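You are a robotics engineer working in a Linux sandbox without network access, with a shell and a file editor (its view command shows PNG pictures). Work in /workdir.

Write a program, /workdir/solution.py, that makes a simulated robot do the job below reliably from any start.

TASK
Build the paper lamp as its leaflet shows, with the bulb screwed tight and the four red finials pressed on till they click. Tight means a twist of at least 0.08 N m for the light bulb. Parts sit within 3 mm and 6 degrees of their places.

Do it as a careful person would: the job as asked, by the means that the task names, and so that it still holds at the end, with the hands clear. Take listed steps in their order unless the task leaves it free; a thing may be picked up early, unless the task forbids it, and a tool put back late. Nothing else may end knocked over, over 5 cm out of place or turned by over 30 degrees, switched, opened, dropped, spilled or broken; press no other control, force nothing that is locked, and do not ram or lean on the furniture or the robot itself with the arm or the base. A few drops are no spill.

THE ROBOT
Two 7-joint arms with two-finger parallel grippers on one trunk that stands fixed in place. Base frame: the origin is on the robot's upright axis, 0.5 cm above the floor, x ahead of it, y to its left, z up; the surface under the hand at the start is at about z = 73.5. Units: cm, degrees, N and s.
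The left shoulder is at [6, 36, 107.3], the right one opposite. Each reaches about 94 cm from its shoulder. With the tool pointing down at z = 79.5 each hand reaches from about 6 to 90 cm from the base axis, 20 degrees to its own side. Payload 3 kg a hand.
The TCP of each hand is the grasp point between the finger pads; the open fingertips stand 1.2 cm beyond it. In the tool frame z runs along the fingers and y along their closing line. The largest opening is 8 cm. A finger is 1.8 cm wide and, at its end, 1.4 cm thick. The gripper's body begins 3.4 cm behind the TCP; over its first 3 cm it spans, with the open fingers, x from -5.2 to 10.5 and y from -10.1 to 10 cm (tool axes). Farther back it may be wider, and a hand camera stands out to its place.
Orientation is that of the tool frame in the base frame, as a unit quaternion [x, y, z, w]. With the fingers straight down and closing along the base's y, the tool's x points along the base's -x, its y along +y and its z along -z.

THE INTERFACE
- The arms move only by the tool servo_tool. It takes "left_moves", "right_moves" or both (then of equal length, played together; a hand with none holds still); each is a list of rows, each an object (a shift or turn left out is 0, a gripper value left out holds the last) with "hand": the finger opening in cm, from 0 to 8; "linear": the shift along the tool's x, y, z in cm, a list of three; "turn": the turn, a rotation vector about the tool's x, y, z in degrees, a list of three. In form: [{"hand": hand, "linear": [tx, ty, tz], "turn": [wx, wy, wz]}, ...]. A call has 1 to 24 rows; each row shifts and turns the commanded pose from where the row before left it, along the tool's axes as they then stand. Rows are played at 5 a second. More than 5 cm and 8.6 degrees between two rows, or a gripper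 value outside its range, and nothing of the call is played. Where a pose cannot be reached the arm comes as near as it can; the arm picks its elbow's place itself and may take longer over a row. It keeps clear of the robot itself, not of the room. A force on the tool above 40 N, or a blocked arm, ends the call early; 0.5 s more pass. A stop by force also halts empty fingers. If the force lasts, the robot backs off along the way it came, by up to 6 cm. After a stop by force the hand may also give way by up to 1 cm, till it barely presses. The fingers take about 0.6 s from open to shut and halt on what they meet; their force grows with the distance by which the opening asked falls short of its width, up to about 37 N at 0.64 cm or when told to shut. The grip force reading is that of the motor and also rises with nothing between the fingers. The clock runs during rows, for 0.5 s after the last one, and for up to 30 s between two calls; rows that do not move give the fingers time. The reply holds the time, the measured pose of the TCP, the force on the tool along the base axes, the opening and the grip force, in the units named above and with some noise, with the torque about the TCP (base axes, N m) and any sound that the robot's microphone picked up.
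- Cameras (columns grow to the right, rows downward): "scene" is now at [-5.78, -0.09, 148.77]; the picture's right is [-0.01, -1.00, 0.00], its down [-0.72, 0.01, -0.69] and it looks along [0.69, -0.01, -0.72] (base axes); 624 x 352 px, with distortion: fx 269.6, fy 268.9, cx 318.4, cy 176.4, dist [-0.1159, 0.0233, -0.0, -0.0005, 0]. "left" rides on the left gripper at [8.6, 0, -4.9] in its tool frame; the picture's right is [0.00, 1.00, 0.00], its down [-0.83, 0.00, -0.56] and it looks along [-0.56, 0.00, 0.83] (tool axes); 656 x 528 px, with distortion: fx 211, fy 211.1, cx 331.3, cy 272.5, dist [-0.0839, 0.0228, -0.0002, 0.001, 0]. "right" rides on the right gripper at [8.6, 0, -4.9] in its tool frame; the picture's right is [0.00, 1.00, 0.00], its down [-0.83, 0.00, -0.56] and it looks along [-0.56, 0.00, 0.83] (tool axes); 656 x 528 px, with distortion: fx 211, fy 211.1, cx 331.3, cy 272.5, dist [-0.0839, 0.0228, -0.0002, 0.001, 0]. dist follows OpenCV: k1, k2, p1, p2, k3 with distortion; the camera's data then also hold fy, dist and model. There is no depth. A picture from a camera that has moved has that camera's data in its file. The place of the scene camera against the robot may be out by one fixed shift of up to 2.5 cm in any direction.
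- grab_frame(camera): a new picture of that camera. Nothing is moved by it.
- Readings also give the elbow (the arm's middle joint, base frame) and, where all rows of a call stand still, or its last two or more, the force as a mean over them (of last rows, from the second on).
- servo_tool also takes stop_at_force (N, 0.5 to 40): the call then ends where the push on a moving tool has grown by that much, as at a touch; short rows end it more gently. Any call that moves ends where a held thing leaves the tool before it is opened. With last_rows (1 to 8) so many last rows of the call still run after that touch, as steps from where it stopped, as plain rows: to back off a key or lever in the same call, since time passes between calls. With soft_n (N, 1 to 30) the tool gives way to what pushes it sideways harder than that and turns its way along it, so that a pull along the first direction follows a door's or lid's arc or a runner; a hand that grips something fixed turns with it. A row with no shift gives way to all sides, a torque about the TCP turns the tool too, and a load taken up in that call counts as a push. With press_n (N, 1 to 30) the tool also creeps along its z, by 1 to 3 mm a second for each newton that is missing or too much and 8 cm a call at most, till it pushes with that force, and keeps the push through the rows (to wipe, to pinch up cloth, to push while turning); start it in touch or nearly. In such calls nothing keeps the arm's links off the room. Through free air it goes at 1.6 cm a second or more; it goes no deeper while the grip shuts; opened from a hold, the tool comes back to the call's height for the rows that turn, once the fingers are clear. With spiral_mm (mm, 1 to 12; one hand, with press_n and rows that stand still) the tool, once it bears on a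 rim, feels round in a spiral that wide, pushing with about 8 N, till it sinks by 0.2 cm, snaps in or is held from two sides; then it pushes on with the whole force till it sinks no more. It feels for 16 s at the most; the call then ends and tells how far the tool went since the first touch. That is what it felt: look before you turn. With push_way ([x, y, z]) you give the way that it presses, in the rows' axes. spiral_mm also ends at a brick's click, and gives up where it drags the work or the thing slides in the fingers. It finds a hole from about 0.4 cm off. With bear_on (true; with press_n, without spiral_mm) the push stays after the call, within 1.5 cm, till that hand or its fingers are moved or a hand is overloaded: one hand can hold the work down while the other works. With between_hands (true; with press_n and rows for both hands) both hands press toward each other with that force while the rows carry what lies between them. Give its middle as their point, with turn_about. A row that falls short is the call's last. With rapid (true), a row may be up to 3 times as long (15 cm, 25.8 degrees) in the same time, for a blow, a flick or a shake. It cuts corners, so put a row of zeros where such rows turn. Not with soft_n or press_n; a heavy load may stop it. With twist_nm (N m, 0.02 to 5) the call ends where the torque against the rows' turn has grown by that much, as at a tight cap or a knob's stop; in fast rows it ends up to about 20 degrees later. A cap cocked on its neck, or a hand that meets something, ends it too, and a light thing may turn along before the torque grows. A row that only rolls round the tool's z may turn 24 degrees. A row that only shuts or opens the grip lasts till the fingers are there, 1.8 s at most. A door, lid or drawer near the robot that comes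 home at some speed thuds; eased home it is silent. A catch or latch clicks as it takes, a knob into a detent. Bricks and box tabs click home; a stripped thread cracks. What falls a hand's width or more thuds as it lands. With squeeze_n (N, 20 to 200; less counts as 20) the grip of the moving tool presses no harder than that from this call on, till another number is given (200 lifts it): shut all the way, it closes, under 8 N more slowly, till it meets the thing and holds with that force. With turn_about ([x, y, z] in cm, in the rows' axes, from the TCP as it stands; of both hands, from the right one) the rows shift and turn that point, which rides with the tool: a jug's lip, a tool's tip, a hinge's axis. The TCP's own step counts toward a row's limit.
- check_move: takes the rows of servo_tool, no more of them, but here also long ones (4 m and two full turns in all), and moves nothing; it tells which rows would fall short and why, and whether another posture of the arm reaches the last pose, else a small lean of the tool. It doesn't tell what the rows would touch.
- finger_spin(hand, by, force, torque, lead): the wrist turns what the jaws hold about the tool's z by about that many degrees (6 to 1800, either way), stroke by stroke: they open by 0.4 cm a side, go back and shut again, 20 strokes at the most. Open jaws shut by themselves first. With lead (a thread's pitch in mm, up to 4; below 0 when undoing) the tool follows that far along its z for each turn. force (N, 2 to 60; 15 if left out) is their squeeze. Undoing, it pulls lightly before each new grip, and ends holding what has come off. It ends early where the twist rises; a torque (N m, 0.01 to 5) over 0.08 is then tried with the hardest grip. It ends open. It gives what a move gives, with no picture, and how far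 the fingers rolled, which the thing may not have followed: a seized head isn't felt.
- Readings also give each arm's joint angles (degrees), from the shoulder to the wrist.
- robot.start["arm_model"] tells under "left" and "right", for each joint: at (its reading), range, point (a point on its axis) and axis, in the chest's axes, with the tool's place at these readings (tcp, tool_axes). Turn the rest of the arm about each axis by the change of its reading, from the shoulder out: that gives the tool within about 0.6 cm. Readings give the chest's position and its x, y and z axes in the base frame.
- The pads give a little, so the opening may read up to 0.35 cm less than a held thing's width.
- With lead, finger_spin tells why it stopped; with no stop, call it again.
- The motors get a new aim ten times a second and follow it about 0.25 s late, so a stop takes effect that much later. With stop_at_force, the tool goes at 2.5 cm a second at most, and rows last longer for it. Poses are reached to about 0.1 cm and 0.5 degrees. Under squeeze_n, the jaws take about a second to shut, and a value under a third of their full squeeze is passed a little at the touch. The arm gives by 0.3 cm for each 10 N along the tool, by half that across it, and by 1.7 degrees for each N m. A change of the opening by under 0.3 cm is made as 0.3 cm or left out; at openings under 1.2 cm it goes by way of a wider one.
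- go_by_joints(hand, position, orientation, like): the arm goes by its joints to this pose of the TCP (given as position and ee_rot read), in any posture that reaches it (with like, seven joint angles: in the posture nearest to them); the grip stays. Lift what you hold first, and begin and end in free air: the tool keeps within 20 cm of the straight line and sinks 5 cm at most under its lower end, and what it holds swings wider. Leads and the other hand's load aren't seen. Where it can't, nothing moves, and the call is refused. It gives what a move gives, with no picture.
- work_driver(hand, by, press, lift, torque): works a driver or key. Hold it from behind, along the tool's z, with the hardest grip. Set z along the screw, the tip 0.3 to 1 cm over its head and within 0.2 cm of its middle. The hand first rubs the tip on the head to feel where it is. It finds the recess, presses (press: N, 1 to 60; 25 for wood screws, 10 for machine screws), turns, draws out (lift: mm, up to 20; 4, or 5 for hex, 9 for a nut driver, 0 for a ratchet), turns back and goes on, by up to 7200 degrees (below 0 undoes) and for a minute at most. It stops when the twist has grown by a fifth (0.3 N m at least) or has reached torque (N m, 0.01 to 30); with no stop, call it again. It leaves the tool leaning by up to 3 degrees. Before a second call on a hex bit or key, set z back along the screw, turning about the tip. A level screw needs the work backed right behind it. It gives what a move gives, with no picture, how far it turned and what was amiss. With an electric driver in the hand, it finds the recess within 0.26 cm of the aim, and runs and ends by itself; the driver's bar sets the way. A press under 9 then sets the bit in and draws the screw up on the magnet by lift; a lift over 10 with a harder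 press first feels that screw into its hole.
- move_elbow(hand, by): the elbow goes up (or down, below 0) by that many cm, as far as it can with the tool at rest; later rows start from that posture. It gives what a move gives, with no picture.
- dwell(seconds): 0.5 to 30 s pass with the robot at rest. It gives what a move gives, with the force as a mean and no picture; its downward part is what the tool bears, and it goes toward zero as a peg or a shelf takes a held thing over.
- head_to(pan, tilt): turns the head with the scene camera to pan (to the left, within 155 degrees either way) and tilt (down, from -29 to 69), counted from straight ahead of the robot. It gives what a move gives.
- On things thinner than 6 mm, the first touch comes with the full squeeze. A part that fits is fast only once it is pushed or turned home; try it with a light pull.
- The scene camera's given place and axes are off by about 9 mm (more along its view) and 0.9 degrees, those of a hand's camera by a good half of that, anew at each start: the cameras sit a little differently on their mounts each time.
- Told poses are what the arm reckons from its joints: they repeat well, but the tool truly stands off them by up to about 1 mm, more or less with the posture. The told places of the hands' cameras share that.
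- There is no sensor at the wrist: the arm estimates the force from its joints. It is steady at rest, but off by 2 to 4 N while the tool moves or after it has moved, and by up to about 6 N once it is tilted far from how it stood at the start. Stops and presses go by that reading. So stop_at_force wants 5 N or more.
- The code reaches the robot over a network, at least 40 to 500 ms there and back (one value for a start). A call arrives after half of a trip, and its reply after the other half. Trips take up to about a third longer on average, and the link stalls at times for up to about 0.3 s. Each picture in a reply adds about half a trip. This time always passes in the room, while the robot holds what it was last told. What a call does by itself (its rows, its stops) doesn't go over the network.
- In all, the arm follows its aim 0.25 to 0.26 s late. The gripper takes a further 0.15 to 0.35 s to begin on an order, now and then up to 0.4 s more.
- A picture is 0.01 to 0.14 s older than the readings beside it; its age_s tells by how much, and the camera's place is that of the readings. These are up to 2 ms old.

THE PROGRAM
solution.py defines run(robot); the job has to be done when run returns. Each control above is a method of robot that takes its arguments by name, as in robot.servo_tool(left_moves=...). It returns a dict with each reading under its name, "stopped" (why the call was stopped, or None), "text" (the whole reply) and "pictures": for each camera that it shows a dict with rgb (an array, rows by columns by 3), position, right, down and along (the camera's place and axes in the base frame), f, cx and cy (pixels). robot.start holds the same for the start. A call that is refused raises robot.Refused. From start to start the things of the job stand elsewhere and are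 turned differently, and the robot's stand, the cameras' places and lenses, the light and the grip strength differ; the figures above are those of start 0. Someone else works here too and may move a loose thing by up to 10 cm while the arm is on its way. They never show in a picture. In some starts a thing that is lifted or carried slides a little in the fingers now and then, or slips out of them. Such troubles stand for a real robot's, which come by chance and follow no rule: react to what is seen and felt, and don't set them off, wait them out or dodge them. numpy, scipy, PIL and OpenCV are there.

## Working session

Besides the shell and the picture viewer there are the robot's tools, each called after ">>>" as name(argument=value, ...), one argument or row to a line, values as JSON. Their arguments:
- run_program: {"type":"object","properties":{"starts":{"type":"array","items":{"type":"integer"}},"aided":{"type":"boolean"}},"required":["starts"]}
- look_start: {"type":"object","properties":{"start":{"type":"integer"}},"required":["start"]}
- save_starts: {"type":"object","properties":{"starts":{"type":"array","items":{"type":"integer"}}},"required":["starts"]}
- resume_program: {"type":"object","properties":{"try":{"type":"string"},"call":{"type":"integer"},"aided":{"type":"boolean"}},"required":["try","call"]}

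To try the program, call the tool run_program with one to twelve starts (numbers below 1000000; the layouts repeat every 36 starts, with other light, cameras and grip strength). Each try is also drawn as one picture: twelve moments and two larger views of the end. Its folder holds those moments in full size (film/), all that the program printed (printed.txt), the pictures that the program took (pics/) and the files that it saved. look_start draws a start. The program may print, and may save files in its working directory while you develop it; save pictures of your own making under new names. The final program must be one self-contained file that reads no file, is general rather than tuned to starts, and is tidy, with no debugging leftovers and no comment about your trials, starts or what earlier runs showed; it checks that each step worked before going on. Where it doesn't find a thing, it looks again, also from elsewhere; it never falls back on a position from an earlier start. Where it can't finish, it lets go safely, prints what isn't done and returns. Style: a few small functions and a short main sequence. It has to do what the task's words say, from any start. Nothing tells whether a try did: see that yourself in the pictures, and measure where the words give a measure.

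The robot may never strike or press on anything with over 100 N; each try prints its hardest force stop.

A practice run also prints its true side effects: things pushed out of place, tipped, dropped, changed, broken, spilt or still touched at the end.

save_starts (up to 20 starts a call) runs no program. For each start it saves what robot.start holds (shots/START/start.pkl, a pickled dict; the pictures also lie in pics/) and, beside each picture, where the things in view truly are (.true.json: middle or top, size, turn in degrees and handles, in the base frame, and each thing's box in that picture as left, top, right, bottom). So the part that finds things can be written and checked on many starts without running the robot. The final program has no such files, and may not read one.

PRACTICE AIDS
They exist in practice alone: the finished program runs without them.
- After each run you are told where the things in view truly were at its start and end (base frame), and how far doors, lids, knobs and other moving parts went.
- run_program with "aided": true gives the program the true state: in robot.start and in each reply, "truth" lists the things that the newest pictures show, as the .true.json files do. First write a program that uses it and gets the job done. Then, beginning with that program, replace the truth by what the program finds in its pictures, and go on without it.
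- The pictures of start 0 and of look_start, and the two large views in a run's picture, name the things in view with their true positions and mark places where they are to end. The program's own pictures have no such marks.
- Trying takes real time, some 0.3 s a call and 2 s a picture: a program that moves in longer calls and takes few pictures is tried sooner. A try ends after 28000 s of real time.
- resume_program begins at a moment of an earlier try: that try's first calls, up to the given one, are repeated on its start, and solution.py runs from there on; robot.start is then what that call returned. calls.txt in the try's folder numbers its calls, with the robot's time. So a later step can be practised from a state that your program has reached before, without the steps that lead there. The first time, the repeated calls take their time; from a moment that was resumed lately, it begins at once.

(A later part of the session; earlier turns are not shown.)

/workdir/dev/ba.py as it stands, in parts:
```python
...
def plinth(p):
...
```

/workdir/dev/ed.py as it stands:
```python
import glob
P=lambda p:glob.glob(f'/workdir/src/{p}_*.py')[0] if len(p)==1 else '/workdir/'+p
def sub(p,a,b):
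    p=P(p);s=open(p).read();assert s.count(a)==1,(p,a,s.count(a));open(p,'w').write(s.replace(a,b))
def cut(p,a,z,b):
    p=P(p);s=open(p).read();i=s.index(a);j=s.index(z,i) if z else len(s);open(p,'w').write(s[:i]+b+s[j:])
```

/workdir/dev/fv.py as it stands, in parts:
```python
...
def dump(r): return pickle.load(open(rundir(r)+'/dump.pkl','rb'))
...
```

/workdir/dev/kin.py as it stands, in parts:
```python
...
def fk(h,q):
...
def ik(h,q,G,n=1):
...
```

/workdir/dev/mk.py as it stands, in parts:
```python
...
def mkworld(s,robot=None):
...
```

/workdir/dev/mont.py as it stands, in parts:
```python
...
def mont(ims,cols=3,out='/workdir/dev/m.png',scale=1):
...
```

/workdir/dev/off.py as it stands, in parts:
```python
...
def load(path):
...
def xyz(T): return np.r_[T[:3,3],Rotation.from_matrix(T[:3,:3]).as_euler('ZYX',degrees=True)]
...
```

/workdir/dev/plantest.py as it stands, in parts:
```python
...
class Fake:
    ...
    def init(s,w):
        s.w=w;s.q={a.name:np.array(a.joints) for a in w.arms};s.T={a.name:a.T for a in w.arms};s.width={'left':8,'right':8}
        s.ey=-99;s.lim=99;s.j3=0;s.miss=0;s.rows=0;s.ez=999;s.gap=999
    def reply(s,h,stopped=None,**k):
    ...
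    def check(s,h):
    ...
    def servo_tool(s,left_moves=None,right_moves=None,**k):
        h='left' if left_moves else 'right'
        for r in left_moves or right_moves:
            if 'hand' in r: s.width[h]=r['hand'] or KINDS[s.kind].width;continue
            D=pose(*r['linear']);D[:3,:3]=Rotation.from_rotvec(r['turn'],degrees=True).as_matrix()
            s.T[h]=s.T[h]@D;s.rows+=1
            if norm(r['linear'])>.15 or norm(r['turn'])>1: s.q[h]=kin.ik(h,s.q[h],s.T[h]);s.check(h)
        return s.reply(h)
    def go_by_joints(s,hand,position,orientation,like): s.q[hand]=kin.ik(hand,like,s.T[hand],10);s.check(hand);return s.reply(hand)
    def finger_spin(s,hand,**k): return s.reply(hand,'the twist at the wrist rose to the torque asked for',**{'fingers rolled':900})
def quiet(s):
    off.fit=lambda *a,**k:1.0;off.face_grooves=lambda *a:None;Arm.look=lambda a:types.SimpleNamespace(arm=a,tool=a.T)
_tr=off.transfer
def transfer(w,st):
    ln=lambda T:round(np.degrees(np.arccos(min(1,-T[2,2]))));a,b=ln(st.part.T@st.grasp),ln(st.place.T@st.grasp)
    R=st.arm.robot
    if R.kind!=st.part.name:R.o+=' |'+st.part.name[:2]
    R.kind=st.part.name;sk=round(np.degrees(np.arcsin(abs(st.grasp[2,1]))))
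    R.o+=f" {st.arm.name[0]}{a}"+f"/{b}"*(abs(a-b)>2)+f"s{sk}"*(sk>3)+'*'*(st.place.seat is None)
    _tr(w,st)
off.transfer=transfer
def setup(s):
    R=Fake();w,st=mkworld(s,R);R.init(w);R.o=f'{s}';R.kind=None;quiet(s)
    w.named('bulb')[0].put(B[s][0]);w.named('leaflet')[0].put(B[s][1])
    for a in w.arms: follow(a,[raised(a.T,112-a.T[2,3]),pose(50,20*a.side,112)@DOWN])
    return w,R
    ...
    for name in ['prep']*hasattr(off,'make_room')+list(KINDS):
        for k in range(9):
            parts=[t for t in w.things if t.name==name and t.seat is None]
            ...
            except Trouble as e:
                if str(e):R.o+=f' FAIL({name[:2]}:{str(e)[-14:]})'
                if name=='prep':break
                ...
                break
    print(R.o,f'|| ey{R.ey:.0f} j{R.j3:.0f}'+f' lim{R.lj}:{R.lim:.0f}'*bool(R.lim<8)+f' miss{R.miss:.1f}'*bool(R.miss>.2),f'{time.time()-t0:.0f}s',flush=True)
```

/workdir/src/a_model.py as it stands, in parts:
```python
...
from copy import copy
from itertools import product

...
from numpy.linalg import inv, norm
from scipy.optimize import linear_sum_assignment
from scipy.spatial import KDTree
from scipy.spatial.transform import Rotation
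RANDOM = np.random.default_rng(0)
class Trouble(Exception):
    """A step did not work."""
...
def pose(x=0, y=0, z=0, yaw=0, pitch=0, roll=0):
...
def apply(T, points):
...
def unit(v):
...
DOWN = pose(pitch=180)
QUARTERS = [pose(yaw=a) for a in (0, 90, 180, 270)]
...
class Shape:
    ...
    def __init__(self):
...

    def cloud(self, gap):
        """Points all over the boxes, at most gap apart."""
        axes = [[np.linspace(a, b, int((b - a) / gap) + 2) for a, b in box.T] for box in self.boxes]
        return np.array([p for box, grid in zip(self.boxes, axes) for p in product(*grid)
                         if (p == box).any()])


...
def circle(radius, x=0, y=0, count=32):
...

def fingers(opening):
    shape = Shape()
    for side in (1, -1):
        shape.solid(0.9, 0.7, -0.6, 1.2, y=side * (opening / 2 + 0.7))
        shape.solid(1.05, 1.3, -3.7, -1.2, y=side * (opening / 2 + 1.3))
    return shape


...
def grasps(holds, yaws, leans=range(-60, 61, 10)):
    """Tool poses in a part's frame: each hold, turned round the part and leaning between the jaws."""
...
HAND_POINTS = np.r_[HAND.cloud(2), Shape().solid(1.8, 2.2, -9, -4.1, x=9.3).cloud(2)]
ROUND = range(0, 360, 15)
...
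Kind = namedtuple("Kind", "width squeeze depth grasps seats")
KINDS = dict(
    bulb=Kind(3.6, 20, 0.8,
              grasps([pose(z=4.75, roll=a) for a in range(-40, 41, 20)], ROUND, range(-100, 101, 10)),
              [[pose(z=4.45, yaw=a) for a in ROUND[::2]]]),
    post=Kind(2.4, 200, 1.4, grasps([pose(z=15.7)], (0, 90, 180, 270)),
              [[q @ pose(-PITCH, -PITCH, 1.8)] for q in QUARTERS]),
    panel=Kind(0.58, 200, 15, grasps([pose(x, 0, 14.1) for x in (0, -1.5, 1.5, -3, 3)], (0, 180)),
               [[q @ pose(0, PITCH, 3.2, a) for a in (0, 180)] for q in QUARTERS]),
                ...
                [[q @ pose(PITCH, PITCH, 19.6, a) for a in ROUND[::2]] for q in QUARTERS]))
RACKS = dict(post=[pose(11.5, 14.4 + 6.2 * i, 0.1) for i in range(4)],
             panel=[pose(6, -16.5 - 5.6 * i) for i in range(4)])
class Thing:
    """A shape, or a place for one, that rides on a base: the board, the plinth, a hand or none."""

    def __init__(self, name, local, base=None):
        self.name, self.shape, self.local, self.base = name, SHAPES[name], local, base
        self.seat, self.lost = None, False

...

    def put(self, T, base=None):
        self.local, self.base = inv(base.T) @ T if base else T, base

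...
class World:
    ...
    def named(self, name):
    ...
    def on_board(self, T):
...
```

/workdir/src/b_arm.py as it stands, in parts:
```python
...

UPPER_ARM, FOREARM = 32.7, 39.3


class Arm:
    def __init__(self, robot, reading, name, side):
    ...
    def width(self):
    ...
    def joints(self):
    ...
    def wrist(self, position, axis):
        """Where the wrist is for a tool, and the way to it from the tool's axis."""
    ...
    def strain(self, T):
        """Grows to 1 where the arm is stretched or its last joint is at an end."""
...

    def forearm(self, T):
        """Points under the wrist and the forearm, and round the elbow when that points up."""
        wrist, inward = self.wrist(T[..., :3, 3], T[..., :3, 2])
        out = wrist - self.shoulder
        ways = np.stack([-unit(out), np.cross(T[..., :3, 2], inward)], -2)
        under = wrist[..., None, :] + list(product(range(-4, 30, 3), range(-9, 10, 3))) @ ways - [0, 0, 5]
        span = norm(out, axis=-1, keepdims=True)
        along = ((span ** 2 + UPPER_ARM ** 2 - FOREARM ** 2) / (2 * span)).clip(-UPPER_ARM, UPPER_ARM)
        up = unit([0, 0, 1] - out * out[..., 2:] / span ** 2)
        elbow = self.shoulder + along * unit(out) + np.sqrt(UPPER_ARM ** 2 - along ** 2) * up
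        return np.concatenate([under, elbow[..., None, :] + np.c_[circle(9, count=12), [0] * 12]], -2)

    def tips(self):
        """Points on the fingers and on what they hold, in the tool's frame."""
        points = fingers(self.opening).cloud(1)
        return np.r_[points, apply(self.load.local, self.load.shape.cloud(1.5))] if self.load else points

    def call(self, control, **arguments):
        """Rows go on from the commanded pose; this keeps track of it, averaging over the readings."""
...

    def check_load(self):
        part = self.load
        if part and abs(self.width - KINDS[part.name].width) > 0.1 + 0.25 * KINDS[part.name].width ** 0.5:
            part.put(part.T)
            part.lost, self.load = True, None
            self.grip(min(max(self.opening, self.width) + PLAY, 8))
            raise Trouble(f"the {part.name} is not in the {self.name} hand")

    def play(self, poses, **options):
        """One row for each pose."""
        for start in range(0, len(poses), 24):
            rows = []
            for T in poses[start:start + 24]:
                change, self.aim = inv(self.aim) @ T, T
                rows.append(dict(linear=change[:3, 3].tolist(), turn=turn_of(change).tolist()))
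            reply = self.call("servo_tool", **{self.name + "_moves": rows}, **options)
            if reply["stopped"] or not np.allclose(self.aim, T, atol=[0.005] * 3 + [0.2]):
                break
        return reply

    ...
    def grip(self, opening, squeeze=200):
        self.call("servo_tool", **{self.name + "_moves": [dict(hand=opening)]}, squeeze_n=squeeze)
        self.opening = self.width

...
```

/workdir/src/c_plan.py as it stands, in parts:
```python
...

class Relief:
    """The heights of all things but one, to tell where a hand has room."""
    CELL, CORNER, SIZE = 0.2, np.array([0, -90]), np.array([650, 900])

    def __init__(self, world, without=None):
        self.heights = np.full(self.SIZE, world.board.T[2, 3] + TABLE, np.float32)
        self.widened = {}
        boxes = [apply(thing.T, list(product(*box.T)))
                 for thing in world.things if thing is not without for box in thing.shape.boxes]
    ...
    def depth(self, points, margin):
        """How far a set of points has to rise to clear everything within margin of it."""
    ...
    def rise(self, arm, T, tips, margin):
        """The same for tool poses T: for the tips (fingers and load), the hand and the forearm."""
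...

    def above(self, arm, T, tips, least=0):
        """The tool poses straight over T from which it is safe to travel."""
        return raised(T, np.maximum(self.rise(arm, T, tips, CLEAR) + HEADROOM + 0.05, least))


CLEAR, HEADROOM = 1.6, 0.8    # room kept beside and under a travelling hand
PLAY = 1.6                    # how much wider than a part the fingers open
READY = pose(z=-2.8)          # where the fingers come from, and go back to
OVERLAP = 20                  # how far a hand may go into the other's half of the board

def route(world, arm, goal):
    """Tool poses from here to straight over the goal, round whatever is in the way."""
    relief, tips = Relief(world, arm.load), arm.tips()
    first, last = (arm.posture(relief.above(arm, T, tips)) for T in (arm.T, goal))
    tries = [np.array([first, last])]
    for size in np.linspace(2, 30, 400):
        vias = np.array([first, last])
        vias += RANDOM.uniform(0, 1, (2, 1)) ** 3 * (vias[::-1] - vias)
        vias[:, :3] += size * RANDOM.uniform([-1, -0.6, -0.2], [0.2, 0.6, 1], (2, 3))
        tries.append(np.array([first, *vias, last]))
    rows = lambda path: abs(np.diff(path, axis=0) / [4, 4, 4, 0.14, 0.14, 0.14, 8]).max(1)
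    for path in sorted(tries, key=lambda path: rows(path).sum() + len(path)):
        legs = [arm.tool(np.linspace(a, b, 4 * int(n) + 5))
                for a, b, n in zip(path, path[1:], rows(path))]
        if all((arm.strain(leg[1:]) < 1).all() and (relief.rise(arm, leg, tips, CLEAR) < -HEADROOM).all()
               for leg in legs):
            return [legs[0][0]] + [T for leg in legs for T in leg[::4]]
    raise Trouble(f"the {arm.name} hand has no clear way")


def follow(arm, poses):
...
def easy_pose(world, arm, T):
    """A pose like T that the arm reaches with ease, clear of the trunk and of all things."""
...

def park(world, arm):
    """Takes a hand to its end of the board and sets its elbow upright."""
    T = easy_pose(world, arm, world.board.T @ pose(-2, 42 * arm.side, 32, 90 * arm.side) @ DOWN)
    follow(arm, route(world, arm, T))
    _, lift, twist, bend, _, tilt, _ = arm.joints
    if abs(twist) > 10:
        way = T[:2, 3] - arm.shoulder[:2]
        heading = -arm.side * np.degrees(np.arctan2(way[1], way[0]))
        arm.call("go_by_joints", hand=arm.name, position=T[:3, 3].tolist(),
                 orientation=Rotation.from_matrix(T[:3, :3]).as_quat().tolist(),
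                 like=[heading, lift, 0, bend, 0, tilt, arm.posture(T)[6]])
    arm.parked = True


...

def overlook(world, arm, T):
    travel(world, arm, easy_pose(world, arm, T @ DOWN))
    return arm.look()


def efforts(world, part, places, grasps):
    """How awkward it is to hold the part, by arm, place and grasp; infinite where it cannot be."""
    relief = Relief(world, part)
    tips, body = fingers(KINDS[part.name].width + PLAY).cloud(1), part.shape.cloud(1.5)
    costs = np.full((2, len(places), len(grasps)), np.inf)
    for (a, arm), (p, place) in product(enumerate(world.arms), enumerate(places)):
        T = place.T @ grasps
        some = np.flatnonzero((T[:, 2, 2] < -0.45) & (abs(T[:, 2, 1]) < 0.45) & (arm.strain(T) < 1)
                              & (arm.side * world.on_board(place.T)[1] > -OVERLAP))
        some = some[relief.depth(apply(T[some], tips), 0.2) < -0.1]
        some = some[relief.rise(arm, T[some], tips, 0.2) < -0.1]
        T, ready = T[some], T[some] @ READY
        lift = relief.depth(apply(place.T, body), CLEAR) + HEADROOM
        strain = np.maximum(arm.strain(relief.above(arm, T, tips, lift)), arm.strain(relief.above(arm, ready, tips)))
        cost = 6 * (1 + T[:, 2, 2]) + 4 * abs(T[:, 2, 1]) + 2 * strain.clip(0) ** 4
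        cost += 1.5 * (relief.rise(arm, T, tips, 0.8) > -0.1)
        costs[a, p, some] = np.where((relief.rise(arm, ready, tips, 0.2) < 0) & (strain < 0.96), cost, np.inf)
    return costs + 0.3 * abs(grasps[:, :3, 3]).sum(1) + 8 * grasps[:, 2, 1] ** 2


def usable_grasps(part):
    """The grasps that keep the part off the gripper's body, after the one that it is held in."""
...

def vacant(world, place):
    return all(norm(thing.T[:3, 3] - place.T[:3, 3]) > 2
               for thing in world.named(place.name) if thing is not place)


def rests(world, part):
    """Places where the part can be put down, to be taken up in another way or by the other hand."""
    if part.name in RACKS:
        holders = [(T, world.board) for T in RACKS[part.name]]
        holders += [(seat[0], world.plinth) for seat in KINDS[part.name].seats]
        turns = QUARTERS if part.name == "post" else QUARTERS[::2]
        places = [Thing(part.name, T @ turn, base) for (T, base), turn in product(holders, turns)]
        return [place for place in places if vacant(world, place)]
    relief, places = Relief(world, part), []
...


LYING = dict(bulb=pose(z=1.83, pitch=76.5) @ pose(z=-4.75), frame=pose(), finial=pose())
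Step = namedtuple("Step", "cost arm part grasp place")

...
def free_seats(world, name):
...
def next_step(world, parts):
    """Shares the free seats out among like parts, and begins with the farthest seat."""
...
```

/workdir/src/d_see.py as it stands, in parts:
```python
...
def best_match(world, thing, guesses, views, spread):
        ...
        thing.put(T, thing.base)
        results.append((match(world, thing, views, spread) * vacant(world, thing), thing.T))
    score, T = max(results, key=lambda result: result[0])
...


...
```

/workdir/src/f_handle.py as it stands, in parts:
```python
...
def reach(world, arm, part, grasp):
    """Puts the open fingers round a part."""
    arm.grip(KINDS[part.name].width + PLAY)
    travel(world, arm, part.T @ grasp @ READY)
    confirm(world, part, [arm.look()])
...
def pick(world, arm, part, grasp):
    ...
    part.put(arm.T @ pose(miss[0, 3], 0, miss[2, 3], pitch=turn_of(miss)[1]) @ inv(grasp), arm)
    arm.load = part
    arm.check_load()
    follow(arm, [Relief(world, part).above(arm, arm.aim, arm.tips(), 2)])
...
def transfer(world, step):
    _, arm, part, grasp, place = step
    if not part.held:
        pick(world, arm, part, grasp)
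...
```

```bash
cd /workdir/dev; python3 - <<'E'
from ed import *
cut('c','def park(','def overlook(','''def straighten(world, arm):
    """Sets the elbow upright where it has drifted aside. The hand swings a little meanwhile."""
    T = Relief(world, arm.load).above(arm, arm.aim, arm.tips(), margin=4)
    if abs(arm.joints[2]) > 28 and not arm.load and arm.strain(T) < 0.96:
        follow(arm, [T])
        x, y, _ = arm.wrist(T[:3, 3], T[:3, 2])[0] - arm.shoulder
        arm.call("go_by_joints", hand=arm.name, position=T[:3, 3].tolist(),
                 orientation=Rotation.from_matrix(T[:3, :3]).as_quat().tolist(),
                 like=[-arm.side * np.degrees(np.arctan2(y, x)), arm.joints[1], 0, *arm.joints[3:]])


def park(world, arm):
    """Takes a hand to its end of the board."""
    T = easy_pose(world, arm, world.board.T @ pose(-2, 42 * arm.side, 32, 90 * arm.side) @ DOWN)
    straighten(world, arm)
    follow(arm, route(world, arm, T))
    straighten(world, arm)
    arm.parked = True


def travel(world, arm, goal):
    """Takes the hand to the clear place over the goal, with the other hand out of its way."""
    for other in world.arms:
        if other is not arm and not other.parked:
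            park(world, other)
    arm.parked = False
    straighten(world, arm)
    follow(arm, route(world, arm, goal))
    straighten(world, arm)


''')
sub('c','def above(self, arm, T, tips, least=0):','def above(self, arm, T, tips, least=0, margin=CLEAR):')
sub('c','np.maximum(self.rise(arm, T, tips, CLEAR) + HEADROOM + 0.05, least)','np.maximum(self.rise(arm, T, tips, margin) + HEADROOM + 0.05, least)')
s=open(P('c')).read();i=s.index('CLEAR, HEADROOM =');j=s.index('def route(');blk=s[i:j];s=s[:i]+s[j:];s=s.replace('class Relief:',blk+'class Relief:');open(P('c'),'w').write(s)
sub('a','from itertools','from functools import cache\nfrom itertools')
sub('a','    def cloud(self, gap):','    @cache\n    def cloud(self, gap):')
sub('a','def fingers(','@cache\ndef fingers(')
cut('dev/plantest.py','    def go_by_joints','    def finger_spin','''    def go_by_joints(s,hand,position,orientation,like):
        q0=s.q[hand];like=np.array(like);k=18*np.exp(-abs(like[1])/6);like[[0,2]]+=-k,k
        s.q[hand]=kin.ik(hand,like,s.T[hand],10);s.check(hand)
        s.dev=max(s.dev,norm((kin.fk(hand,(q0+s.q[hand])/2)[0]-s.T[hand])[:3,3]));s.o+="'"
''')
sub('dev/plantest.py','s.gap=999','s.dev=0')
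sub('dev/plantest.py',"j{R.j3:.0f}'","j{R.j3:.0f} d{R.dev:.1f}'")
E
python3 -m cProfile -s cumtime plantest.py "[2]" | grep -E "^2 |<string>" | head -16 | cut -c1-130
```

```text
      179    0.006    0.000    2.139    0.012 <string>:401(rise)
      593    0.378    0.001    1.491    0.003 <string>:393(depth)
        1    0.001    0.001    1.426    1.426 <string>:574(next_step)
        1    0.000    0.000    1.424    1.424 <string>:541(first_steps)
        2    0.010    0.005    1.398    0.699 <string>:486(efforts)
       81    0.001    0.000    1.321    0.016 <string>:407(above)
        1    0.000    0.000    1.141    1.141 <string>:1032(transfer)
        3    0.000    0.000    0.901    0.300 <string>:470(travel)
        2    0.000    0.000    0.681    0.340 <string>:931(reach)
        7    0.000    0.000    0.666    0.095 <string>:450(straighten)
        1    0.000    0.000    0.609    0.609 <string>:943(pick)
     1359    0.538    0.000    0.541    0.000 <string>:34(apply)
        1    0.000    0.000    0.381    0.381 <string>:965(insert)
        1    0.000    0.000    0.301    0.301 <string>:461(park)
     1428    0.004    0.000    0.252    0.000 <string>:389(cells)
     4284    0.168    0.000    0.248    0.000 <string>:390(<genexpr>)Traceback (most recent call last):
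  File "<frozen runpy>", line 203, in _run_module_as_main
  File "<frozen runpy>", line 88, in _run_code
    main()
    ~~~~^^
    runctx(code, globs, None, options.outfile, options.sort)
    ~~~~~~^^^^^^^^^^^^^^^^^^^^^^^^^^^^^^^^^^^^^^^^^^^^^^^^^^
    return _pyprofile._Utils(Profile).runctx(statement, globals, locals,
           ~~~~~~~~~~~~~~~~~~~~~~~~~~~~~~~~~^^^^^^^^^^^^^^^^^^^^^^^^^^^^
                                             filename, sort)
                                             ^^^^^^^^^^^^^^^
    prof.runctx(statement, globals, locals)
    ~~~~~~~~~~~^^^^^^^^^^^^^^^^^^^^^^^^^^^^
    exec(cmd, globals, locals)
    ~~~~^^^^^^^^^^^^^^^^^^^^^^
  File "plantest.py", line 58, in <module>
    transfer(w,next_step(w,parts))
    ~~~~~~~~^^^^^^^^^^^^^^^^^^^^^^
  File "plantest.py", line 41, in transfer
    _tr(w,st)
    ~~~^^^^^^
  File "<string>", line 1041, in transfer
  File "<string>", line 1019, in screw_tight
  File "<string>", line 934, in reach
  File "<string>", line 476, in travel
  File "<string>", line 456, in straighten
  File "<string>", line 313, in call
TypeError: 'NoneType' object is not iterable
```

```bash
cd /workdir/dev; python3 - <<'E'
from ed import *
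sub('dev/plantest.py','''s.o+="'"
''','''s.o+="'";return s.reply(hand)
''')
cut('b','    def forearm(','    def tips(','''    def forearm(self, T):
        """Points under the wrist and the forearm, and round the elbow, when that points up."""
        wrist, inward = self.wrist(T[..., :3, 3], T[..., :3, 2])
        out = wrist - self.shoulder
        span = norm(out, axis=-1, keepdims=True)
        along = ((span ** 2 + UPPER_ARM ** 2 - FOREARM ** 2) / (2 * span)).clip(-UPPER_ARM, UPPER_ARM)
        up = unit([0, 0, 1] - out * out[..., 2:] / span ** 2)
        elbow = self.shoulder + along * unit(out) + np.sqrt(UPPER_ARM ** 2 - along ** 2) * up
        back, hinge = unit(elbow - wrist - [0, 0, 8]), np.cross(T[..., :3, 2], inward)
        under = wrist[..., None, :] + UNDERARM @ np.stack([back, unit(np.cross(back, hinge)), hinge], -2)
        return np.concatenate([under, elbow[..., None, :] + np.c_[circle(9, count=12), [0] * 12]], -2)

''')
sub('b','UPPER_ARM, FOREARM = 32.7, 39.3\n','''UPPER_ARM, FOREARM = 32.7, 39.3
UNDERARM = np.array([(*point, side) for side in range(-9, 10, 3)
                     for point in [*circle(5.2, count=12)[4:8], *product(range(0, 30, 3), [5.2])]])
''')
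sub('c','abs(arm.joints[2]) > 28','abs(arm.joints[2]) > 22')
E
cat s1.py | tail -12 | cut -c1-200; python3 - <<'E'
from plantest import *
w,R=setup(8);a=w.arms[0];T=pose(70,36,80)@DOWN;print(a.forearm(T)[42:56].T.round(0))
q=kin.ik('left',[0,20,0,110,0,55,0],T,10);print(kin.fk('left',q)[1][3:].round(0))
for s in(8,12,23):
    d=pickle.load(open(f'w{s}.pkl','rb'));print(type(d),[type(x) for x in d] if not isinstance(d,dict) else d.keys());break
E
```

```text
    print(s)
    w.board.put(sightings(w,w.board,V[:2],range(-30,31,2))[0]);rep(w.board,fit(w,w.board,V[:2],(1,1,.8,1.5,0,0)))
    w.plinth=Thing('plinth',pose());S=sightings(w,w.plinth,V[:2],range(0,90,5))
    rep(w.plinth,best_match(w,w.plinth,[S[0]@pose(yaw=a) for a in range(-30,60,15)],V[:2],(1,1,.3,4,0,0)));w.things.append(w.plinth)
    lf=Thing('leaflet',pose());rep(lf,best_match(w,lf,[w.board.T@pose(21,y,TABLE,0,-63) for y in(-10,-5,0,5,10)],V[:2],(2,2.5,0,6,0,0)));w.things.append(lf)
    for a in arms.values():
        vs=[v for v in V if v.arm is a]
        rep(w.plinth,fit(w,w.plinth,vs,(.5,.5,.5,1,0,0),(.4,.4,.6,.5,.5,.5)));print('     mount err',xyz(inv(cal[s][1][a.name])@a.mount))
    rep(w.board,fit(w,w.board,V,(.5,.5,.5,1,0,0)))
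    for n,yaws,sp in [('frame',range(0,90,5),(1,1,.1,4,0,0)),('bulb',range(0,360,15),(.6,.6,.4,12,4,0))]+[('finial',[0],(.4,.4,.2,0,0,0))]*5:
        t=Thing(n,pose());rep(t,best_match(w,t,sightings(w,t,V,yaws),V,sp));w.things.append(t)
    pickle.dump(([(t.name,t.T) for t in w.things],{h:a.mount for h,a in arms.items()}),open(f'w{s}.pkl','wb'))
[[ 61.  64.  66.  66.  58.  56.  53.  51.  48.  46.  43.  41.  38.  36.]
 [ 36.  36.  36.  36.  36.  36.  36.  36.  36.  36.  36.  36.  36.  36.]
 [ 96.  96.  98. 100.  96.  98.  99. 101. 103. 104. 106. 107. 109. 111.]]
[[ 32.  36. 127.]
 [ 61.  36. 101.]
 [ 61.  36. 101.]
 [ 70.  36.  90.]]
<class 'tuple'> [<class 'list'>, <class 'dict'>]
```

```bash
cd /workdir/dev; head -12 s1.py | cut -c1-160 | grep -n argv; python3 - <<'E'
from off import *
B=pickle.load(open('bulbs.pkl','rb'))
for s in(8,9,12,20,23):
    d=dict(pickle.load(open(f'w{s}.pkl','rb'))[0]);B[s]=(d['bulb'],d['leaflet'])
pickle.dump(B,open('bulbs.pkl','wb'))
from mk import mkworld
for s in(8,12,23,26):
    w,_=mkworld(s);b=inv(w.board.T);print(s,'globe',apply(b@B[s][0],[[0,0,4.75]])[0],'axis',(b@B[s][0])[:3,2],'leaflet',xyz(b@B[s][1])[[0,1,3]],'board',xyz(w.board.T)[:4],'plinth',xyz(b@w.plinth.T)[[0,1,3]])
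E
python3 plantest.py "[8,12,23,26]" bu; python3 - <<'E'
from off import *
ims=[]
for s,c in((8,'left'),(12,'left'),(23,'left'),(26,'left')):
    import json
    t=[t for t in json.load(open(f'/workdir/shots/{s}/pics/000_{c}.true.json'))['things'] if 'bulb' in t['name']]
    im=pickle.load(open(f'/workdir/shots/{s}/start.pkl','rb'))['pictures'][c]['rgb'][...,::-1]
    b=[v for k,v in t[0].items() if 'box' in k][0] if t else [300,250,340,290];x,y=np.clip([(b[0]+b[2])//2,(b[1]+b[3])//2],85,[570,440]).astype(int)
    ims.append(cv2.resize(im[y-85:y+85,x-85:x+85],None,fx=2,fy=2,interpolation=cv2.INTER_CUBIC))
mont(ims,4)
E
```

```text
8 globe [19.59 28.    0.94] axis [-0.96  0.13  0.23] leaflet [24.25 -4.5  11.05] board [ 59.52 -14.48  75.   -13.66] plinth [  3.98   0.02 -90.34]
12 globe [17.05 30.98  1.77] axis [-0.47 -0.81  0.34] leaflet [22.    0.23 -7.56] board [68.74 -5.96 75.8  -3.09] plinth [  3.97  -0.03 -89.91]
23 globe [-6.55 10.21  1.9 ] axis [-0.95  0.18  0.24] leaflet [20.23  5.04  0.61] board [58.8   6.92 75.8   4.64] plinth [-3.85 -1.71 -1.64]
26 globe [16.14 33.31  1.83] axis [0.28 0.93 0.22] leaflet [22.66  1.78  2.15] board [56.7  0.1 75.   0. ] plinth [-3.7 -1.6 89. ]
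8 FAIL(bu:lb to its seat) || ey37 j12 d0.0 4s
12 FAIL(bu:lb to its seat) || ey40 j9 d0.0 3s
23 FAIL(bu:lb to its seat) || ey36 j7 d0.0 4s
26 FAIL(bu:lb to its seat) || ey38 j7 d0.0 4sTraceback (most recent call last):
  File "<stdin>", line 7, in <module>
IndexError: list index out of range
```

View /workdir/dev/m.png

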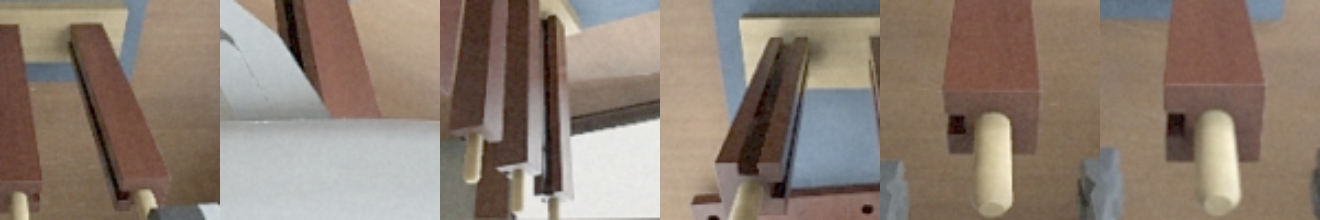

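```bash
cd /workdir/dev; python3 - <<'E'
from ed import *
cut('a','    bulb=Kind(','    post=Kind(','''    bulb=Kind(3.6, 20, 0.8,
              np.r_[grasps([pose(z=4.75, roll=a) for a in range(-40, 41, 20)], ROUND, range(-100, 101, 10)),
                    grasps([pose(z=3.3, roll=77)], ROUND, range(0, 360, 15))] @ pose(z=-0.3),
              [[pose(z=4.45, yaw=a) for a in ROUND[::2]]]),
''')
sub('a','''    def put(self, T, base=None):''','''    def width(self, grasp):
        """How wide it is between the jaws; only the bulb is ever taken end to end."""
        return np.where(abs(grasp[..., 2, 1]) > 0.9, 6.5, KINDS[self.name].width)

    def put(self, T, base=None):''')
cut('b','    def check_load(','    def play(','''    def check_load(self):
        part = self.load
        if part and abs(self.width - self.opening) > 0.1 + 0.25 * self.opening ** 0.5:
            part.put(part.T)
            part.lost, self.load = True, None
            self.grip(max(self.opening, self.width) + PLAY)
            raise Trouble(f"the {part.name} is not in the {self.name} hand")

''')
sub('b','[dict(hand=opening)]','[dict(hand=float(min(opening, 8)))]')
cut('c','    relief = Relief(world, part)\n    tips, body','        lift = relief','''    relief, body, shut = Relief(world, part), part.shape.cloud(1.5), fingers(0.01).cloud(1)
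    opened = shut + np.sign(shut) * [0, 0.5, 0] * (part.width(grasps) + PLAY)[:, None, None]
    costs = np.full((2, len(places), len(grasps)), np.inf)
    for (a, arm), (p, place) in product(enumerate(world.arms), enumerate(places)):
        T = place.T @ grasps
        some = np.flatnonzero((T[:, 2, 2] < -0.45) & (abs(T[:, 2, 1]) < 0.45) & (arm.strain(T) < 1)
                              & (arm.side * world.on_board(place.T)[1] > -OVERLAP))
        some = some[relief.rise(arm, T[some], opened[some], 0.2) < -0.1]
        T, ready, tips = T[some], T[some] @ READY, opened[some]
''')
sub('f','    arm.grip(KINDS[part.name].width + PLAY)\n    travel','    arm.grip(part.width(grasp) + PLAY)\n    travel')
sub('f','    arm.load = part\n','    arm.load, arm.opening = part, float(part.width(grasp))\n')
sub('dev/plantest.py',"or KINDS[s.kind].width;","or s.wd;")
sub('dev/plantest.py',"    R.kind=st.part.name;","    R.wd=float(st.part.width(st.grasp));R.kind=st.part.name;")
E
(python3 plantest.py "[12,23]" bu & python3 plantest.py "[26,8]" bu; wait); python3 - <<'E'
from plantest import *
for s in (20,9):
    w,R=setup(s)
    for name in('bulb','post'):
        for p,g in zip(w.named(name),free_seats(w,name)): p.put(g[0].T,w.plinth);p.seat=g[0].seat
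    P=w.named('panel');w.things=[t for t in w.things if t not in P[1:]]
    pl=[Thing('panel',T,w.board) for T in RACKS['panel']]+[g[0] for g in free_seats(w,'panel')];G=KINDS['panel'].grasps
    c=efforts(w,P[0],pl,G).reshape(2,8,5,2,13);c=np.minimum(c[:,:,:,0],c[:,:,:,1,::-1]).min(2)
    for i,p in enumerate(pl):print(s,xyz(p.T)[[0,1,3]].round(),*[''.join('x' if v<99 else '.' for v in c[a,i]) for a in(0,1)])
E
```

```text
12 FAIL(bu:lb to its seat) || ey40 j9 d0.0 3s
26 FAIL(bu:lb to its seat) || ey38 j7 d0.0 4s
8 FAIL(bu:lb to its seat) || ey37 j12 d0.0 3s
23 |bu r14s77* r27/50'' || ey40 j66 d1.2 lim6:6 8s
20 [78.  5. 13.] ..xxxxxx..... ..xxxx.......
20 [79. -0. 13.] ............. xxxxxxx......
20 [80. -6. 13.] ............. xxxxxxx......
20 [ 81. -11.  13.] ............. xxxxxxx......
20 [ 78.  22. -77.] ...xxxxxx.... .............
20 [71. 27. 13.] ...xxxxxxx... .............
20 [ 66.  20. 103.] ...xxxxxxxx.. ...x.........
20 [  73.   15. -167.] ....xxxxxx... ........xx...
9 [ 79. -16.   6.] ............. ..xxxxxx.....
9 [ 80. -21.   6.] ............. xxxxxxxx.....
9 [ 81. -27.   6.] ............. xxxxxxxx.....
9 [ 81. -32.   6.] ............. xxxxxxxx.....
9 [ 82.   1. -84.] ..x.......... .............
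9 [75.  7.  6.] ...xxxx...... ...xx........
9 [69. -0. 96.] .....xxxxx... ..xxxxxxx....
9 [  76.   -6. -174.] ........xxx.. ......xxxxx..
```

```bash
cd /workdir/dev; cat > p3.py <<'E'
from plantest import *
_l=off.linear_sum_assignment
def l(c):print(' / '.join(' '.join(f'{v:.0f}' if v<999 else '-' for v in r) for r in c));return _l(c)
off.linear_sum_assignment=l
s=int(sys.argv[1])
w,R=setup(s)
for name in('bulb','post'):
    for p,g in zip(w.named(name),free_seats(w,name)): p.put(g[0].T,w.plinth);p.seat=g[0].seat
for i in range(8):
    P=[p for p in w.named('panel') if p.seat is None]
    if not P:break
    try:st=next_step(w,P)
    except Trouble:break
    print('  ',st.arm.name,st.part.T[:2,3].round(),st.place.T[:2,3].round(),st.place.seat);st.part.put(st.place.T,st.place.base);st.part.seat=st.place.seat
E
python3 p3.py 9 > p1.txt & python3 p3.py 20 > p2.txt; wait; cat p1.txt p2.txt
```

```text
- 18 17 17 / - 18 17 17 / - 18 17 17 / - 18 17 17
41 18 17 17 / 41 18 17 17 / 41 18 17 17 / 41 18 17 17
   right [ 81. -27.] [76. -6.] None
- - - - / - 18 17 19 / 24 18 17 17 / - 18 17 19
- - - - / - 18 17 19 / 24 18 17 17 / - 18 17 19
   right [76. -6.] [76. -6.] 3
- - - / - 18 17 / - 18 17
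- - - / - 18 17 / - 18 17
   right [ 80. -21.] [75.  7.] 1
- - / - 17
- - / - 17
   right [ 81. -32.] [69. -0.] 2
-
-
17 17 17 17 / - - 21 20 / - - 21 20 / - - 21 20
17 17 17 17 / 37 37 21 20 / 37 37 21 20 / 37 37 21 20
   right [80. -6.] [73. 15.] None
- - - - / - - 21 20 / 17 17 17 17 / - - 21 20
- - - - / 38 38 21 20 / 17 17 17 17 / 38 38 21 20
   right [79. -0.] [73. 15.] 3
- - - / 18 18 18 / - - 21
- - - / 18 18 18 / 38 38 21
   left [73. 15.] [71. 27.] 1
- - / - 21
- - / 38 21
   right [ 81. -11.] [66. 20.] 2
-
-
```

```bash
cd /workdir/dev; python3 - <<'E'
from ed import *
cut('c','Step = namedtuple',None,'''Step = namedtuple("Step", "arm part grasp place")


def first_step(world, part, goals, stops):
    """The first step of the easiest way to one of the goals, direct or by the stops, if there is any."""
    places, grasps = [part] + stops + goals, usable_grasps(part)
    costs = efforts(world, part, places, grasps)
    if part.held:
        costs[:, 0] = np.inf
        costs[world.arms.index(part.base), 0, 0] = 0
    hops = np.array([(costs[:, [i]] + costs).min((0, 2)) for i in range(1 + len(stops))]) + 8
    togo = np.array([0 if place in goals else np.inf for place in places])
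    for _ in range(2):
        togo[1:len(hops)] = (hops[1:] + togo).min(1)
    p = np.argmin(hops[0] + togo)
    a, g = np.unravel_index(np.argmin(costs[:, 0] + costs[:, p]), costs[:, 0].shape)
    return Step(world.arms[a], part, grasps[g], places[p]) if p else None


def next_step(world, parts):
    """The next step in filling the farthest free seat, with the nearest part that can go there."""
    name = parts[0].name
    seats = [[Thing(name, T, world.plinth, number) for T in seat] for number, seat in enumerate(KINDS[name].seats)]
    seats.sort(key=lambda seat: -seat[0].T[0, 3])
    parts = sorted(parts, key=lambda part: norm((part.T - world.plinth.T)[:2, 3]))
    for seat, relay, part in product(seats, (False, True), parts):
        if vacant(world, seat[0], part):
            if step := first_step(world, part, seat, rests(world, part) if relay else []):
                return step
    raise Trouble(f"no hand can bring a {name} to its seat")


''')
cut('c','def vacant(','def rests(','''def vacant(world, place, part):
    return all(norm(thing.T[:3, 3] - place.T[:3, 3]) > 1.8 for thing in world.named(part.name) if thing is not part)


''')
sub('c','if vacant(world, place)]','if vacant(world, place, part)]')
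sub('d','vacant(world, thing)','vacant(world, thing, thing)')
sub('a','from scipy.optimize import linear_sum_assignment\n','')
sub('a','def __init__(self, name, local, base=None):','def __init__(self, name, local, base=None, seat=None):')
sub('a','self.seat, self.lost = None, False','self.seat, self.lost = seat, False')
sub('a','grasps([pose(x, 0, 14.1) for x in (0, -1.5, 1.5, -3, 3)], (0, 180))','grasps([pose(x, 0, z) for x in (0, -2, 2) for z in (14.1, 14.8)], (0, 180))')
E
cat > p4.py <<'E'
from plantest import *
def why(w,part,n=4):
    G=usable_grasps(part);relief=Relief(w,part);shut=fingers(0.01).cloud(1);op=shut + np.sign(shut) * [0, 0.5, 0] * (part.width(G) + PLAY)[:, None, None];o=[]
    for arm in w.arms:
        T=part.T@G;k=(T[:,2,2]<-.45)&(abs(T[:,2,1])<.45);T=T[k];tips=op[k]
        V=np.array([relief.depth(apply(T,tips),.2)+.1,relief.depth(apply(T,HAND_POINTS),.6)+.1,relief.depth(arm.forearm(T),CLEAR)+.1,relief.rise(arm,T@READY,tips,.2),10*(np.maximum(arm.strain(T)-.04,arm.strain(relief.above(arm,T@READY,tips)))-.96)]).clip(0)
        o+=[(V[:,i].clip(0,3).sum(),arm.name,V[:,i].round(1),(inv(w.board.T)@T[i])[:3,1:3].T.ravel(),abs(G[k][i][2,1]).round(1)) for i in range(len(T))]
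    for x in sorted(o,key=lambda x:x[0])[:n]:print('  ',*x[1:])
if __name__=='__main__':
  for s in eval(sys.argv[1]):
    w,R=setup(s);print(s,'tips hand arm ready reach');why(w,w.named('bulb')[0])
E
python3 p4.py "[12,26,8]"
```

```text
12 tips hand arm ready reach
   left [ 0.   0.   0.4  0.  12.9] [ 0.57 -0.81 -0.14 -0.41 -0.14 -0.9 ] 0.3
   left [ 0.   0.   0.4  0.  12.9] [ 0.29 -0.96  0.01 -0.41 -0.14 -0.9 ] 0.6
   left [ 0.3  0.   0.1  0.  11.1] [ 0.35 -0.91  0.2  -0.35 -0.33 -0.88] 0.6
   left [ 0.5  0.   0.   0.  10.3] [ 0.64 -0.76  0.09 -0.32 -0.38 -0.87] 0.3
26 tips hand arm ready reach
   left [0.1 0.  0.  0.  0. ] [ 0.55 -0.82 -0.14 -0.48 -0.18 -0.86] 0.6
   left [1. 0. 0. 0. 0.] [ 0.43 -0.87  0.23 -0.36 -0.4  -0.84] 0.6
   left [1.6 0.  0.  0.  0. ] [ 0.3  -0.87  0.38 -0.34 -0.47 -0.81] 0.6
   left [14.9  0.   0.   0.   0. ] [ 0.8  -0.59 -0.08 -0.33 -0.34 -0.88] 0.3
8 tips hand arm ready reach
   left [ 0.   0.   1.3  0.  10.4] [-0.46 -0.89  0.08 -0.23  0.03 -0.97] 0.3
   right [ 0.   0.   1.3  0.  19.4] [ 0.26 -0.95  0.16 -0.25 -0.23 -0.94] 0.3
   right [ 0.   0.   1.5  0.  15.7] [ 0.26 -0.95  0.16 -0.09 -0.19 -0.98] 0.3
   right [ 0.2  0.   1.3  0.  19.4] [ 0.57 -0.82  0.04 -0.25 -0.23 -0.94] 0.6
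```

```bash
cd /workdir/dev; python3 - <<'E'
from ed import *
cut('c','def rests(','Step = namedtuple','''def open_places(world, part):
    """Places on the board where the part can lie with room all round."""
    relief, places = Relief(world, part), []
    for x, y, yaw in RANDOM.uniform([-14, -34, 0], [12, 34, 360], (1500, 3)):
        place = Thing(part.name, pose(x, y, 0, yaw) @ LYING[part.name] @ RANDOM.choice(QUARTERS), world.board)
        underside = apply(place.local, part.shape.cloud(2)) * [1, 1, 0]
        if (abs(underside) <= [16, 37, 0]).all() and relief.depth(apply(world.board.T, underside), 2.8) < 0.1:
            places.append(place)
    return places[:40]


def rests(world, part):
    """Places where the part can be put down, to be taken up in another way or by the other hand."""
    if part.name not in RACKS:
        return open_places(world, part)
    holders = [(T, world.board) for T in RACKS[part.name]]
    holders += [(seat[0], world.plinth) for seat in KINDS[part.name].seats]
    turns = QUARTERS if part.name == "post" else QUARTERS[::2]
    places = [Thing(part.name, T @ turn, base) for (T, base), turn in product(holders, turns)]
    return [place for place in places if vacant(world, place, part)]


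''')
sub('a','RACKS = dict(','''LYING = dict(bulb=pose(z=1.83, pitch=76.5) @ pose(z=-4.75), post=pose(z=1.2, pitch=90) @ pose(z=-9),
             panel=pose(z=0.3, roll=90) @ pose(z=-7.45), frame=pose(), finial=pose())
RACKS = dict(''')
sub('c','''    raise Trouble(f"no hand can bring a {name} to its seat")
''','''    return clearing_step(world, parts[0])


def clearing_step(world, part):
    """Lays down the post that is most in the way to a part."""
    distance = lambda thing: norm(apply(thing.T, thing.shape.cloud(2)) - part.T[:3, 3], axis=1).min()
    for post in sorted(world.named("post"), key=distance):
        if post is not part and post.seat is None and distance(post) < 20:
            places = [place for place in open_places(world, post) if distance(place) > 20]
            if step := first_step(world, post, places, []):
                return step
    raise Trouble(f"no hand can bring a {part.name} to its seat")
''')
sub('dev/plantest.py','def setup(s):','''def free_seats(w,name):
    return [[Thing(name,g[0],w.plinth,n)] for n,g in enumerate(KINDS[name].seats) if n not in [t.seat for t in w.named(name)]]
def setup(s):''')
sub('dev/plantest.py','for k in range(9):','for k in range(14):')
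sub('dev/plantest.py',"R.o+=f' FAIL({name[:2]}:{str(e)[-14:]})'","R.o+=f' FAIL({name[:2]}:{str(e)[-14:]} {[w.on_board(p.T)[:2].round() for p in parts]})'")
E
python3 -m cProfile -s tottime plantest.py "[12]" | grep -E "^12 |<string>|method|kin" | head -14 | cut -c1-230
```

```text
    12677    0.996    0.000    1.004    0.000 <string>:33(apply)
     7085    0.780    0.000    1.632    0.000 <string>:401(depth)
    22524    0.357    0.000    0.540    0.000 <string>:398(<genexpr>)
    33409    0.223    0.000    0.223    0.000 {method 'reduce' of 'numpy.ufunc' objects}
    15694    0.182    0.000    0.257    0.000 <string>:26(pose)
      870    0.175    0.000    0.444    0.001 <string>:301(forearm)
    16060    0.096    0.000    0.096    0.000 _methods.py:98(_clip)
        4    0.092    0.023    0.474    0.119 <string>:525(open_places)
    64/61    0.076    0.001    0.085    0.001 {built-in method _imp.create_dynamic}
        6    0.073    0.012    3.090    0.515 <string>:494(efforts)
    19432    0.058    0.000    0.058    0.000 {method 'astype' of 'numpy.ndarray' objects}
      363    0.055    0.000    0.055    0.000 {built-in method marshal.loads}
        6    0.046    0.008    0.147    0.025 <string>:513(usable_grasps)
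     1914    0.042    0.000    0.125    0.000 <string>:275(wrist)
```

```bash
cd /workdir/dev; python3 plantest.py "[12]" 2>&1 | tail -4; python3 - <<'E'
from ed import *
sub('dev/plantest.py',"""s.o+="'";return""","return")
sub('c','''    p = np.argmin(hops[0] + togo)
''','''    p = np.argmin(hops[0] + togo)
''')
sub('c','''    togo = np.array([0 if place in goals else np.inf for place in places])
    for _ in range(2):
        togo[1:len(hops)] = (hops[1:] + togo).min(1)
''','''    togo = np.array([0 if place in goals else np.inf for place in places])
    for _ in range(2):
        togo[1:len(hops)] = (hops[1:] + togo).min(1)
''')
E
```

```text
    _tr(w,st)
    ~~~^^^^^^
  File "<string>", line 1037, in transfer
ValueError: not enough values to unpack (expected 5, got 4)
```

```bash
cd /workdir/dev; python3 - <<'E'
from ed import *
sub('f','    _, arm, part, grasp, place = step\n','    arm, part, grasp, place = step\n')
E
cat > pt.sh <<'E'
# pt.sh LIST1 LIST2 [kinds]
export OMP_NUM_THREADS=1 OPENBLAS_NUM_THREADS=1
cd /workdir/dev; python3 plantest.py "$1" $3 > p1.txt 2>&1 & python3 plantest.py "$2" $3 > p2.txt 2>&1; wait; cat p1.txt p2.txt | sed 's/array//g; s/ |/|/g' | cut -c1-260
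E
sh pt.sh "range(0,18)" "range(18,36)"
```

```text
0|bu l27/50|po l0 l0 l0 l0|pa r10 r10 r10 r10|fr l0|fi r10 l0 r0 FAIL(fi:al to its seat [([ 13., -18.])])|| ey52 j61 d1.7 27s
1|bu r26/50|po l10 l0 l0 l0|pa l20 r20 r10 r0|fr l0|fi r10 r20 r10 r0|| ey41 j44 d0.9 lim6:2 19s
2|bu l37/40|po l0 l10 l0 l0|pa r10 r0 r0 r0|fr l0|fi r0 r0 r0 r0|| ey47 j51 d1.8 lim4:3 18s
3|bu l37/44s20|po l10 l0 l0 l0|pa l10 r20 r30 r10|fr l0|fi l10 r40 r0|| ey49 j66 d0.8 14s
4|bu l37/30|po l0 l0 l0 l0|pa l10 r0 r10 r0|fr l0|fi l10 r10 r0 FAIL(fi:al to its seat [([ -3., -11.])])|| ey43 j55 d1.9 25s
5|bu l15/62s20|po l0 l0 l0 l0|pa l20 r0 r10 r0|fr l0|fi r10 r10 r0 r0|| ey107 j4284 d82.0 lim5:-5339 miss142.9 19s
6|bu r27/50|po l10 l20 l10 l10|pa r10 r10 r0 r0|fr l0|fi r10 r0 r0 r0|| ey46 j57 d2.5 18s
7|bu r37/40|po l10 l0 l0 l0|pa l20 r0 r10 r0|fr l0|fi r10 l0 r0 r0|| ey43 j42 d1.2 19s
8 FAIL(bu:lb to its seat [([24., 27.])])|po r10 l20 l10 l0|pa r0 r0 r0 r0|fr l0|fi r10 r0 r0 r0|| ey43 j46 d1.2 lim4:1 21s
9|bu r27/53s20|po l30 l10 l10 l0|pa r20* l40 r10 r20 r10|fr l0|fi r20 r30 r0 FAIL(fi:al to its seat [([ -3., -10.])])|| ey47 j46 d1.0 24s
10|bu r27/50|po l0 l0 l0 l0|pa r20 r10 r0 r0|fr l0|fi l0 r0 r10 FAIL(fi:al to its seat [([ -1., -10.])])|| ey40 j38 d0.8 lim6:2 25s
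11|bu l37/30|po l0 l0 l0 l0|pa r10 r0 r0 r0|fr l0|fi l0 r0|| ey47 j38 d0.6 14s
12 FAIL(bu:lb to its seat [([19., 35.])])|po l20 l30 l10 l10|pa r20 r10 r0 r0|fr l0|fi r20 r10 r0 FAIL(fi:al to its seat [([  9., -10.])])|| ey43 j39 d1.1 22s
13|bu r36/40|po r10 l0 l0 l0|pa r10 r0 r0 r0|fr l0|fi r0 r0 r0 r0|| ey46 j51 d2.0 18s
14|bu r36/40|po l10 l0 l0 l0|pa l10 r10 r20 r10|fr l0|fi r20 l0 r0 r10|| ey42 j34 d0.7 17s
15|bu r37/40|po l10 l0 l0 l0|pa r20 r0 r10 r0|fr l0|fi r20 l10 r0 r0|| ey41 j48 d1.7 17s
16|bu r36/40|po r10 l20 l0 l0|pa r10 r0 r0 r0|fr l0|fi r0 r0 r0 FAIL(fi:al to its seat [([14., -3.])])|| ey43 j55 d2.7 lim4:6 25s
17|bu l13s20* l16/60|po l0 l0 l0 l0|pa r20 r20 r0 r0|fr l0|fi l0 l0 r0|| ey52 j219 d114.8 lim6:-235 miss39.9 19s
18|bu l27/50|po l0 l0 l0 l0|pa l10 r10 r20 r10|fr l0|fi l10 l0 r0|| ey40 j70 d1.1 lim6:7 17s
19|bu l16/60|po l0 l0 l0 l0|pa l10 r10 r20 r0|fr l0|fi l20 l0 r0 r0|| ey41 j40 d1.3 lim7:-40 19s
20|bu l34/40|po l10 l0 l0 l0|pa l10 r30 r30* l0 r30|fr l0|fi l10 r0* l0 r10 r20|| ey73 j911 d73.9 lim4:-1706 miss121.9 24s
21|bu r23s20* r36/40|po l20 l20 l20 l10|pa r20 r0 r10 r0|fr l0|fi r10 r10 r0 r0|| ey48 j41 d1.3 21s
22|bu l26/50|po l0 l0 l0 l0|pa r10 r0 r0 r0|fr l0|fi r20 r0 r0 r0|| ey46 j463 d82.0 lim3:-299 miss47.8 19s
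23|bu r14s77* r27/50|po l0 l0 l0 l0|pa r10 r0 r0 r0|fr l0|fi r20 r0 r0|| ey41 j4010 d108.0 lim3:-3846 miss126.8 22s
24|bu r27/40|po l60 l10* r10 l10 l20|pa r30 r10 r10 r0|fr l10|fi r20 r10 r0 r0|| ey55 j58 d1.2 16s
25|bu l37/40|po l0 l0 l0 l0|pa l10 r10 r20 r0|fr l0|fi l0 l0 l0 r0|| ey47 j55 d2.0 18s
26 FAIL(bu:lb to its seat [([15., 29.])])|po l0 l0 l0 l0|pa r10 r0 r0 r0|fr l0|fi r30 r0 r0 r0|| ey42 j39 d0.5 22s
27|bu r37/40|po l20 l10 l10 l10|pa r10 r0 r0 r0|fr l0|fi r0 r10 r0 r0|| ey41 j37 d0.9 lim7:7 19s
28|bu r13* l36/40|po l0 l0 l0 l0|pa r0 r0 r0 r0|fr l0|fi l20 r20 r0|| ey44 j38 d1.0 22s
29|bu l10s40* r27/50|po l0 l0 l0 l0|pa r0 r0 r0 r0|fr l0|fi r0 r0 FAIL(fi:al to its seat [([10.,  4.])])|| ey45 j2525 d122.1 lim1:-10950 miss121.9 35s
30|bu l28/53s20|po l10 l0 l0 l0|pa l20 r10 r20 r10|fr l0|fi l10 r30 r0 r10|| ey41 j57 d1.1 lim6:2 15s
31|bu r36/40|po r0 l40 l10 l10|pa r0 r0 r0 r0|fr l0|fi r20 r0 r0 r0|| ey48 j40 d0.6 lim4:-3 18s
32|bu r37/40|po l0 l0 l0 l0|pa l10 r10 r0 r0|fr l0|fi l0 r0 r0 r0|| ey39 j56 d2.4 18s
33|bu l37/40|po r0 l30 l10 l10|pa r10 r0 r0 r0|fr l0|fi r0 r0 r0 r0|| ey53 j40 d1.1 lim4:5 17s
34|bu l27/50|po l10 l10 l10 l10|pa r10 r0 r0 r0|fr l0|fi r10 r0 r10|| ey53 j58 d1.8 16s
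35|bu l37/40|po l0 l10 l0 l0|pa r10 r10 r0 r0|fr l0|fi l0 r0 r0 r0|| ey44 j54 d0.9 17s
```

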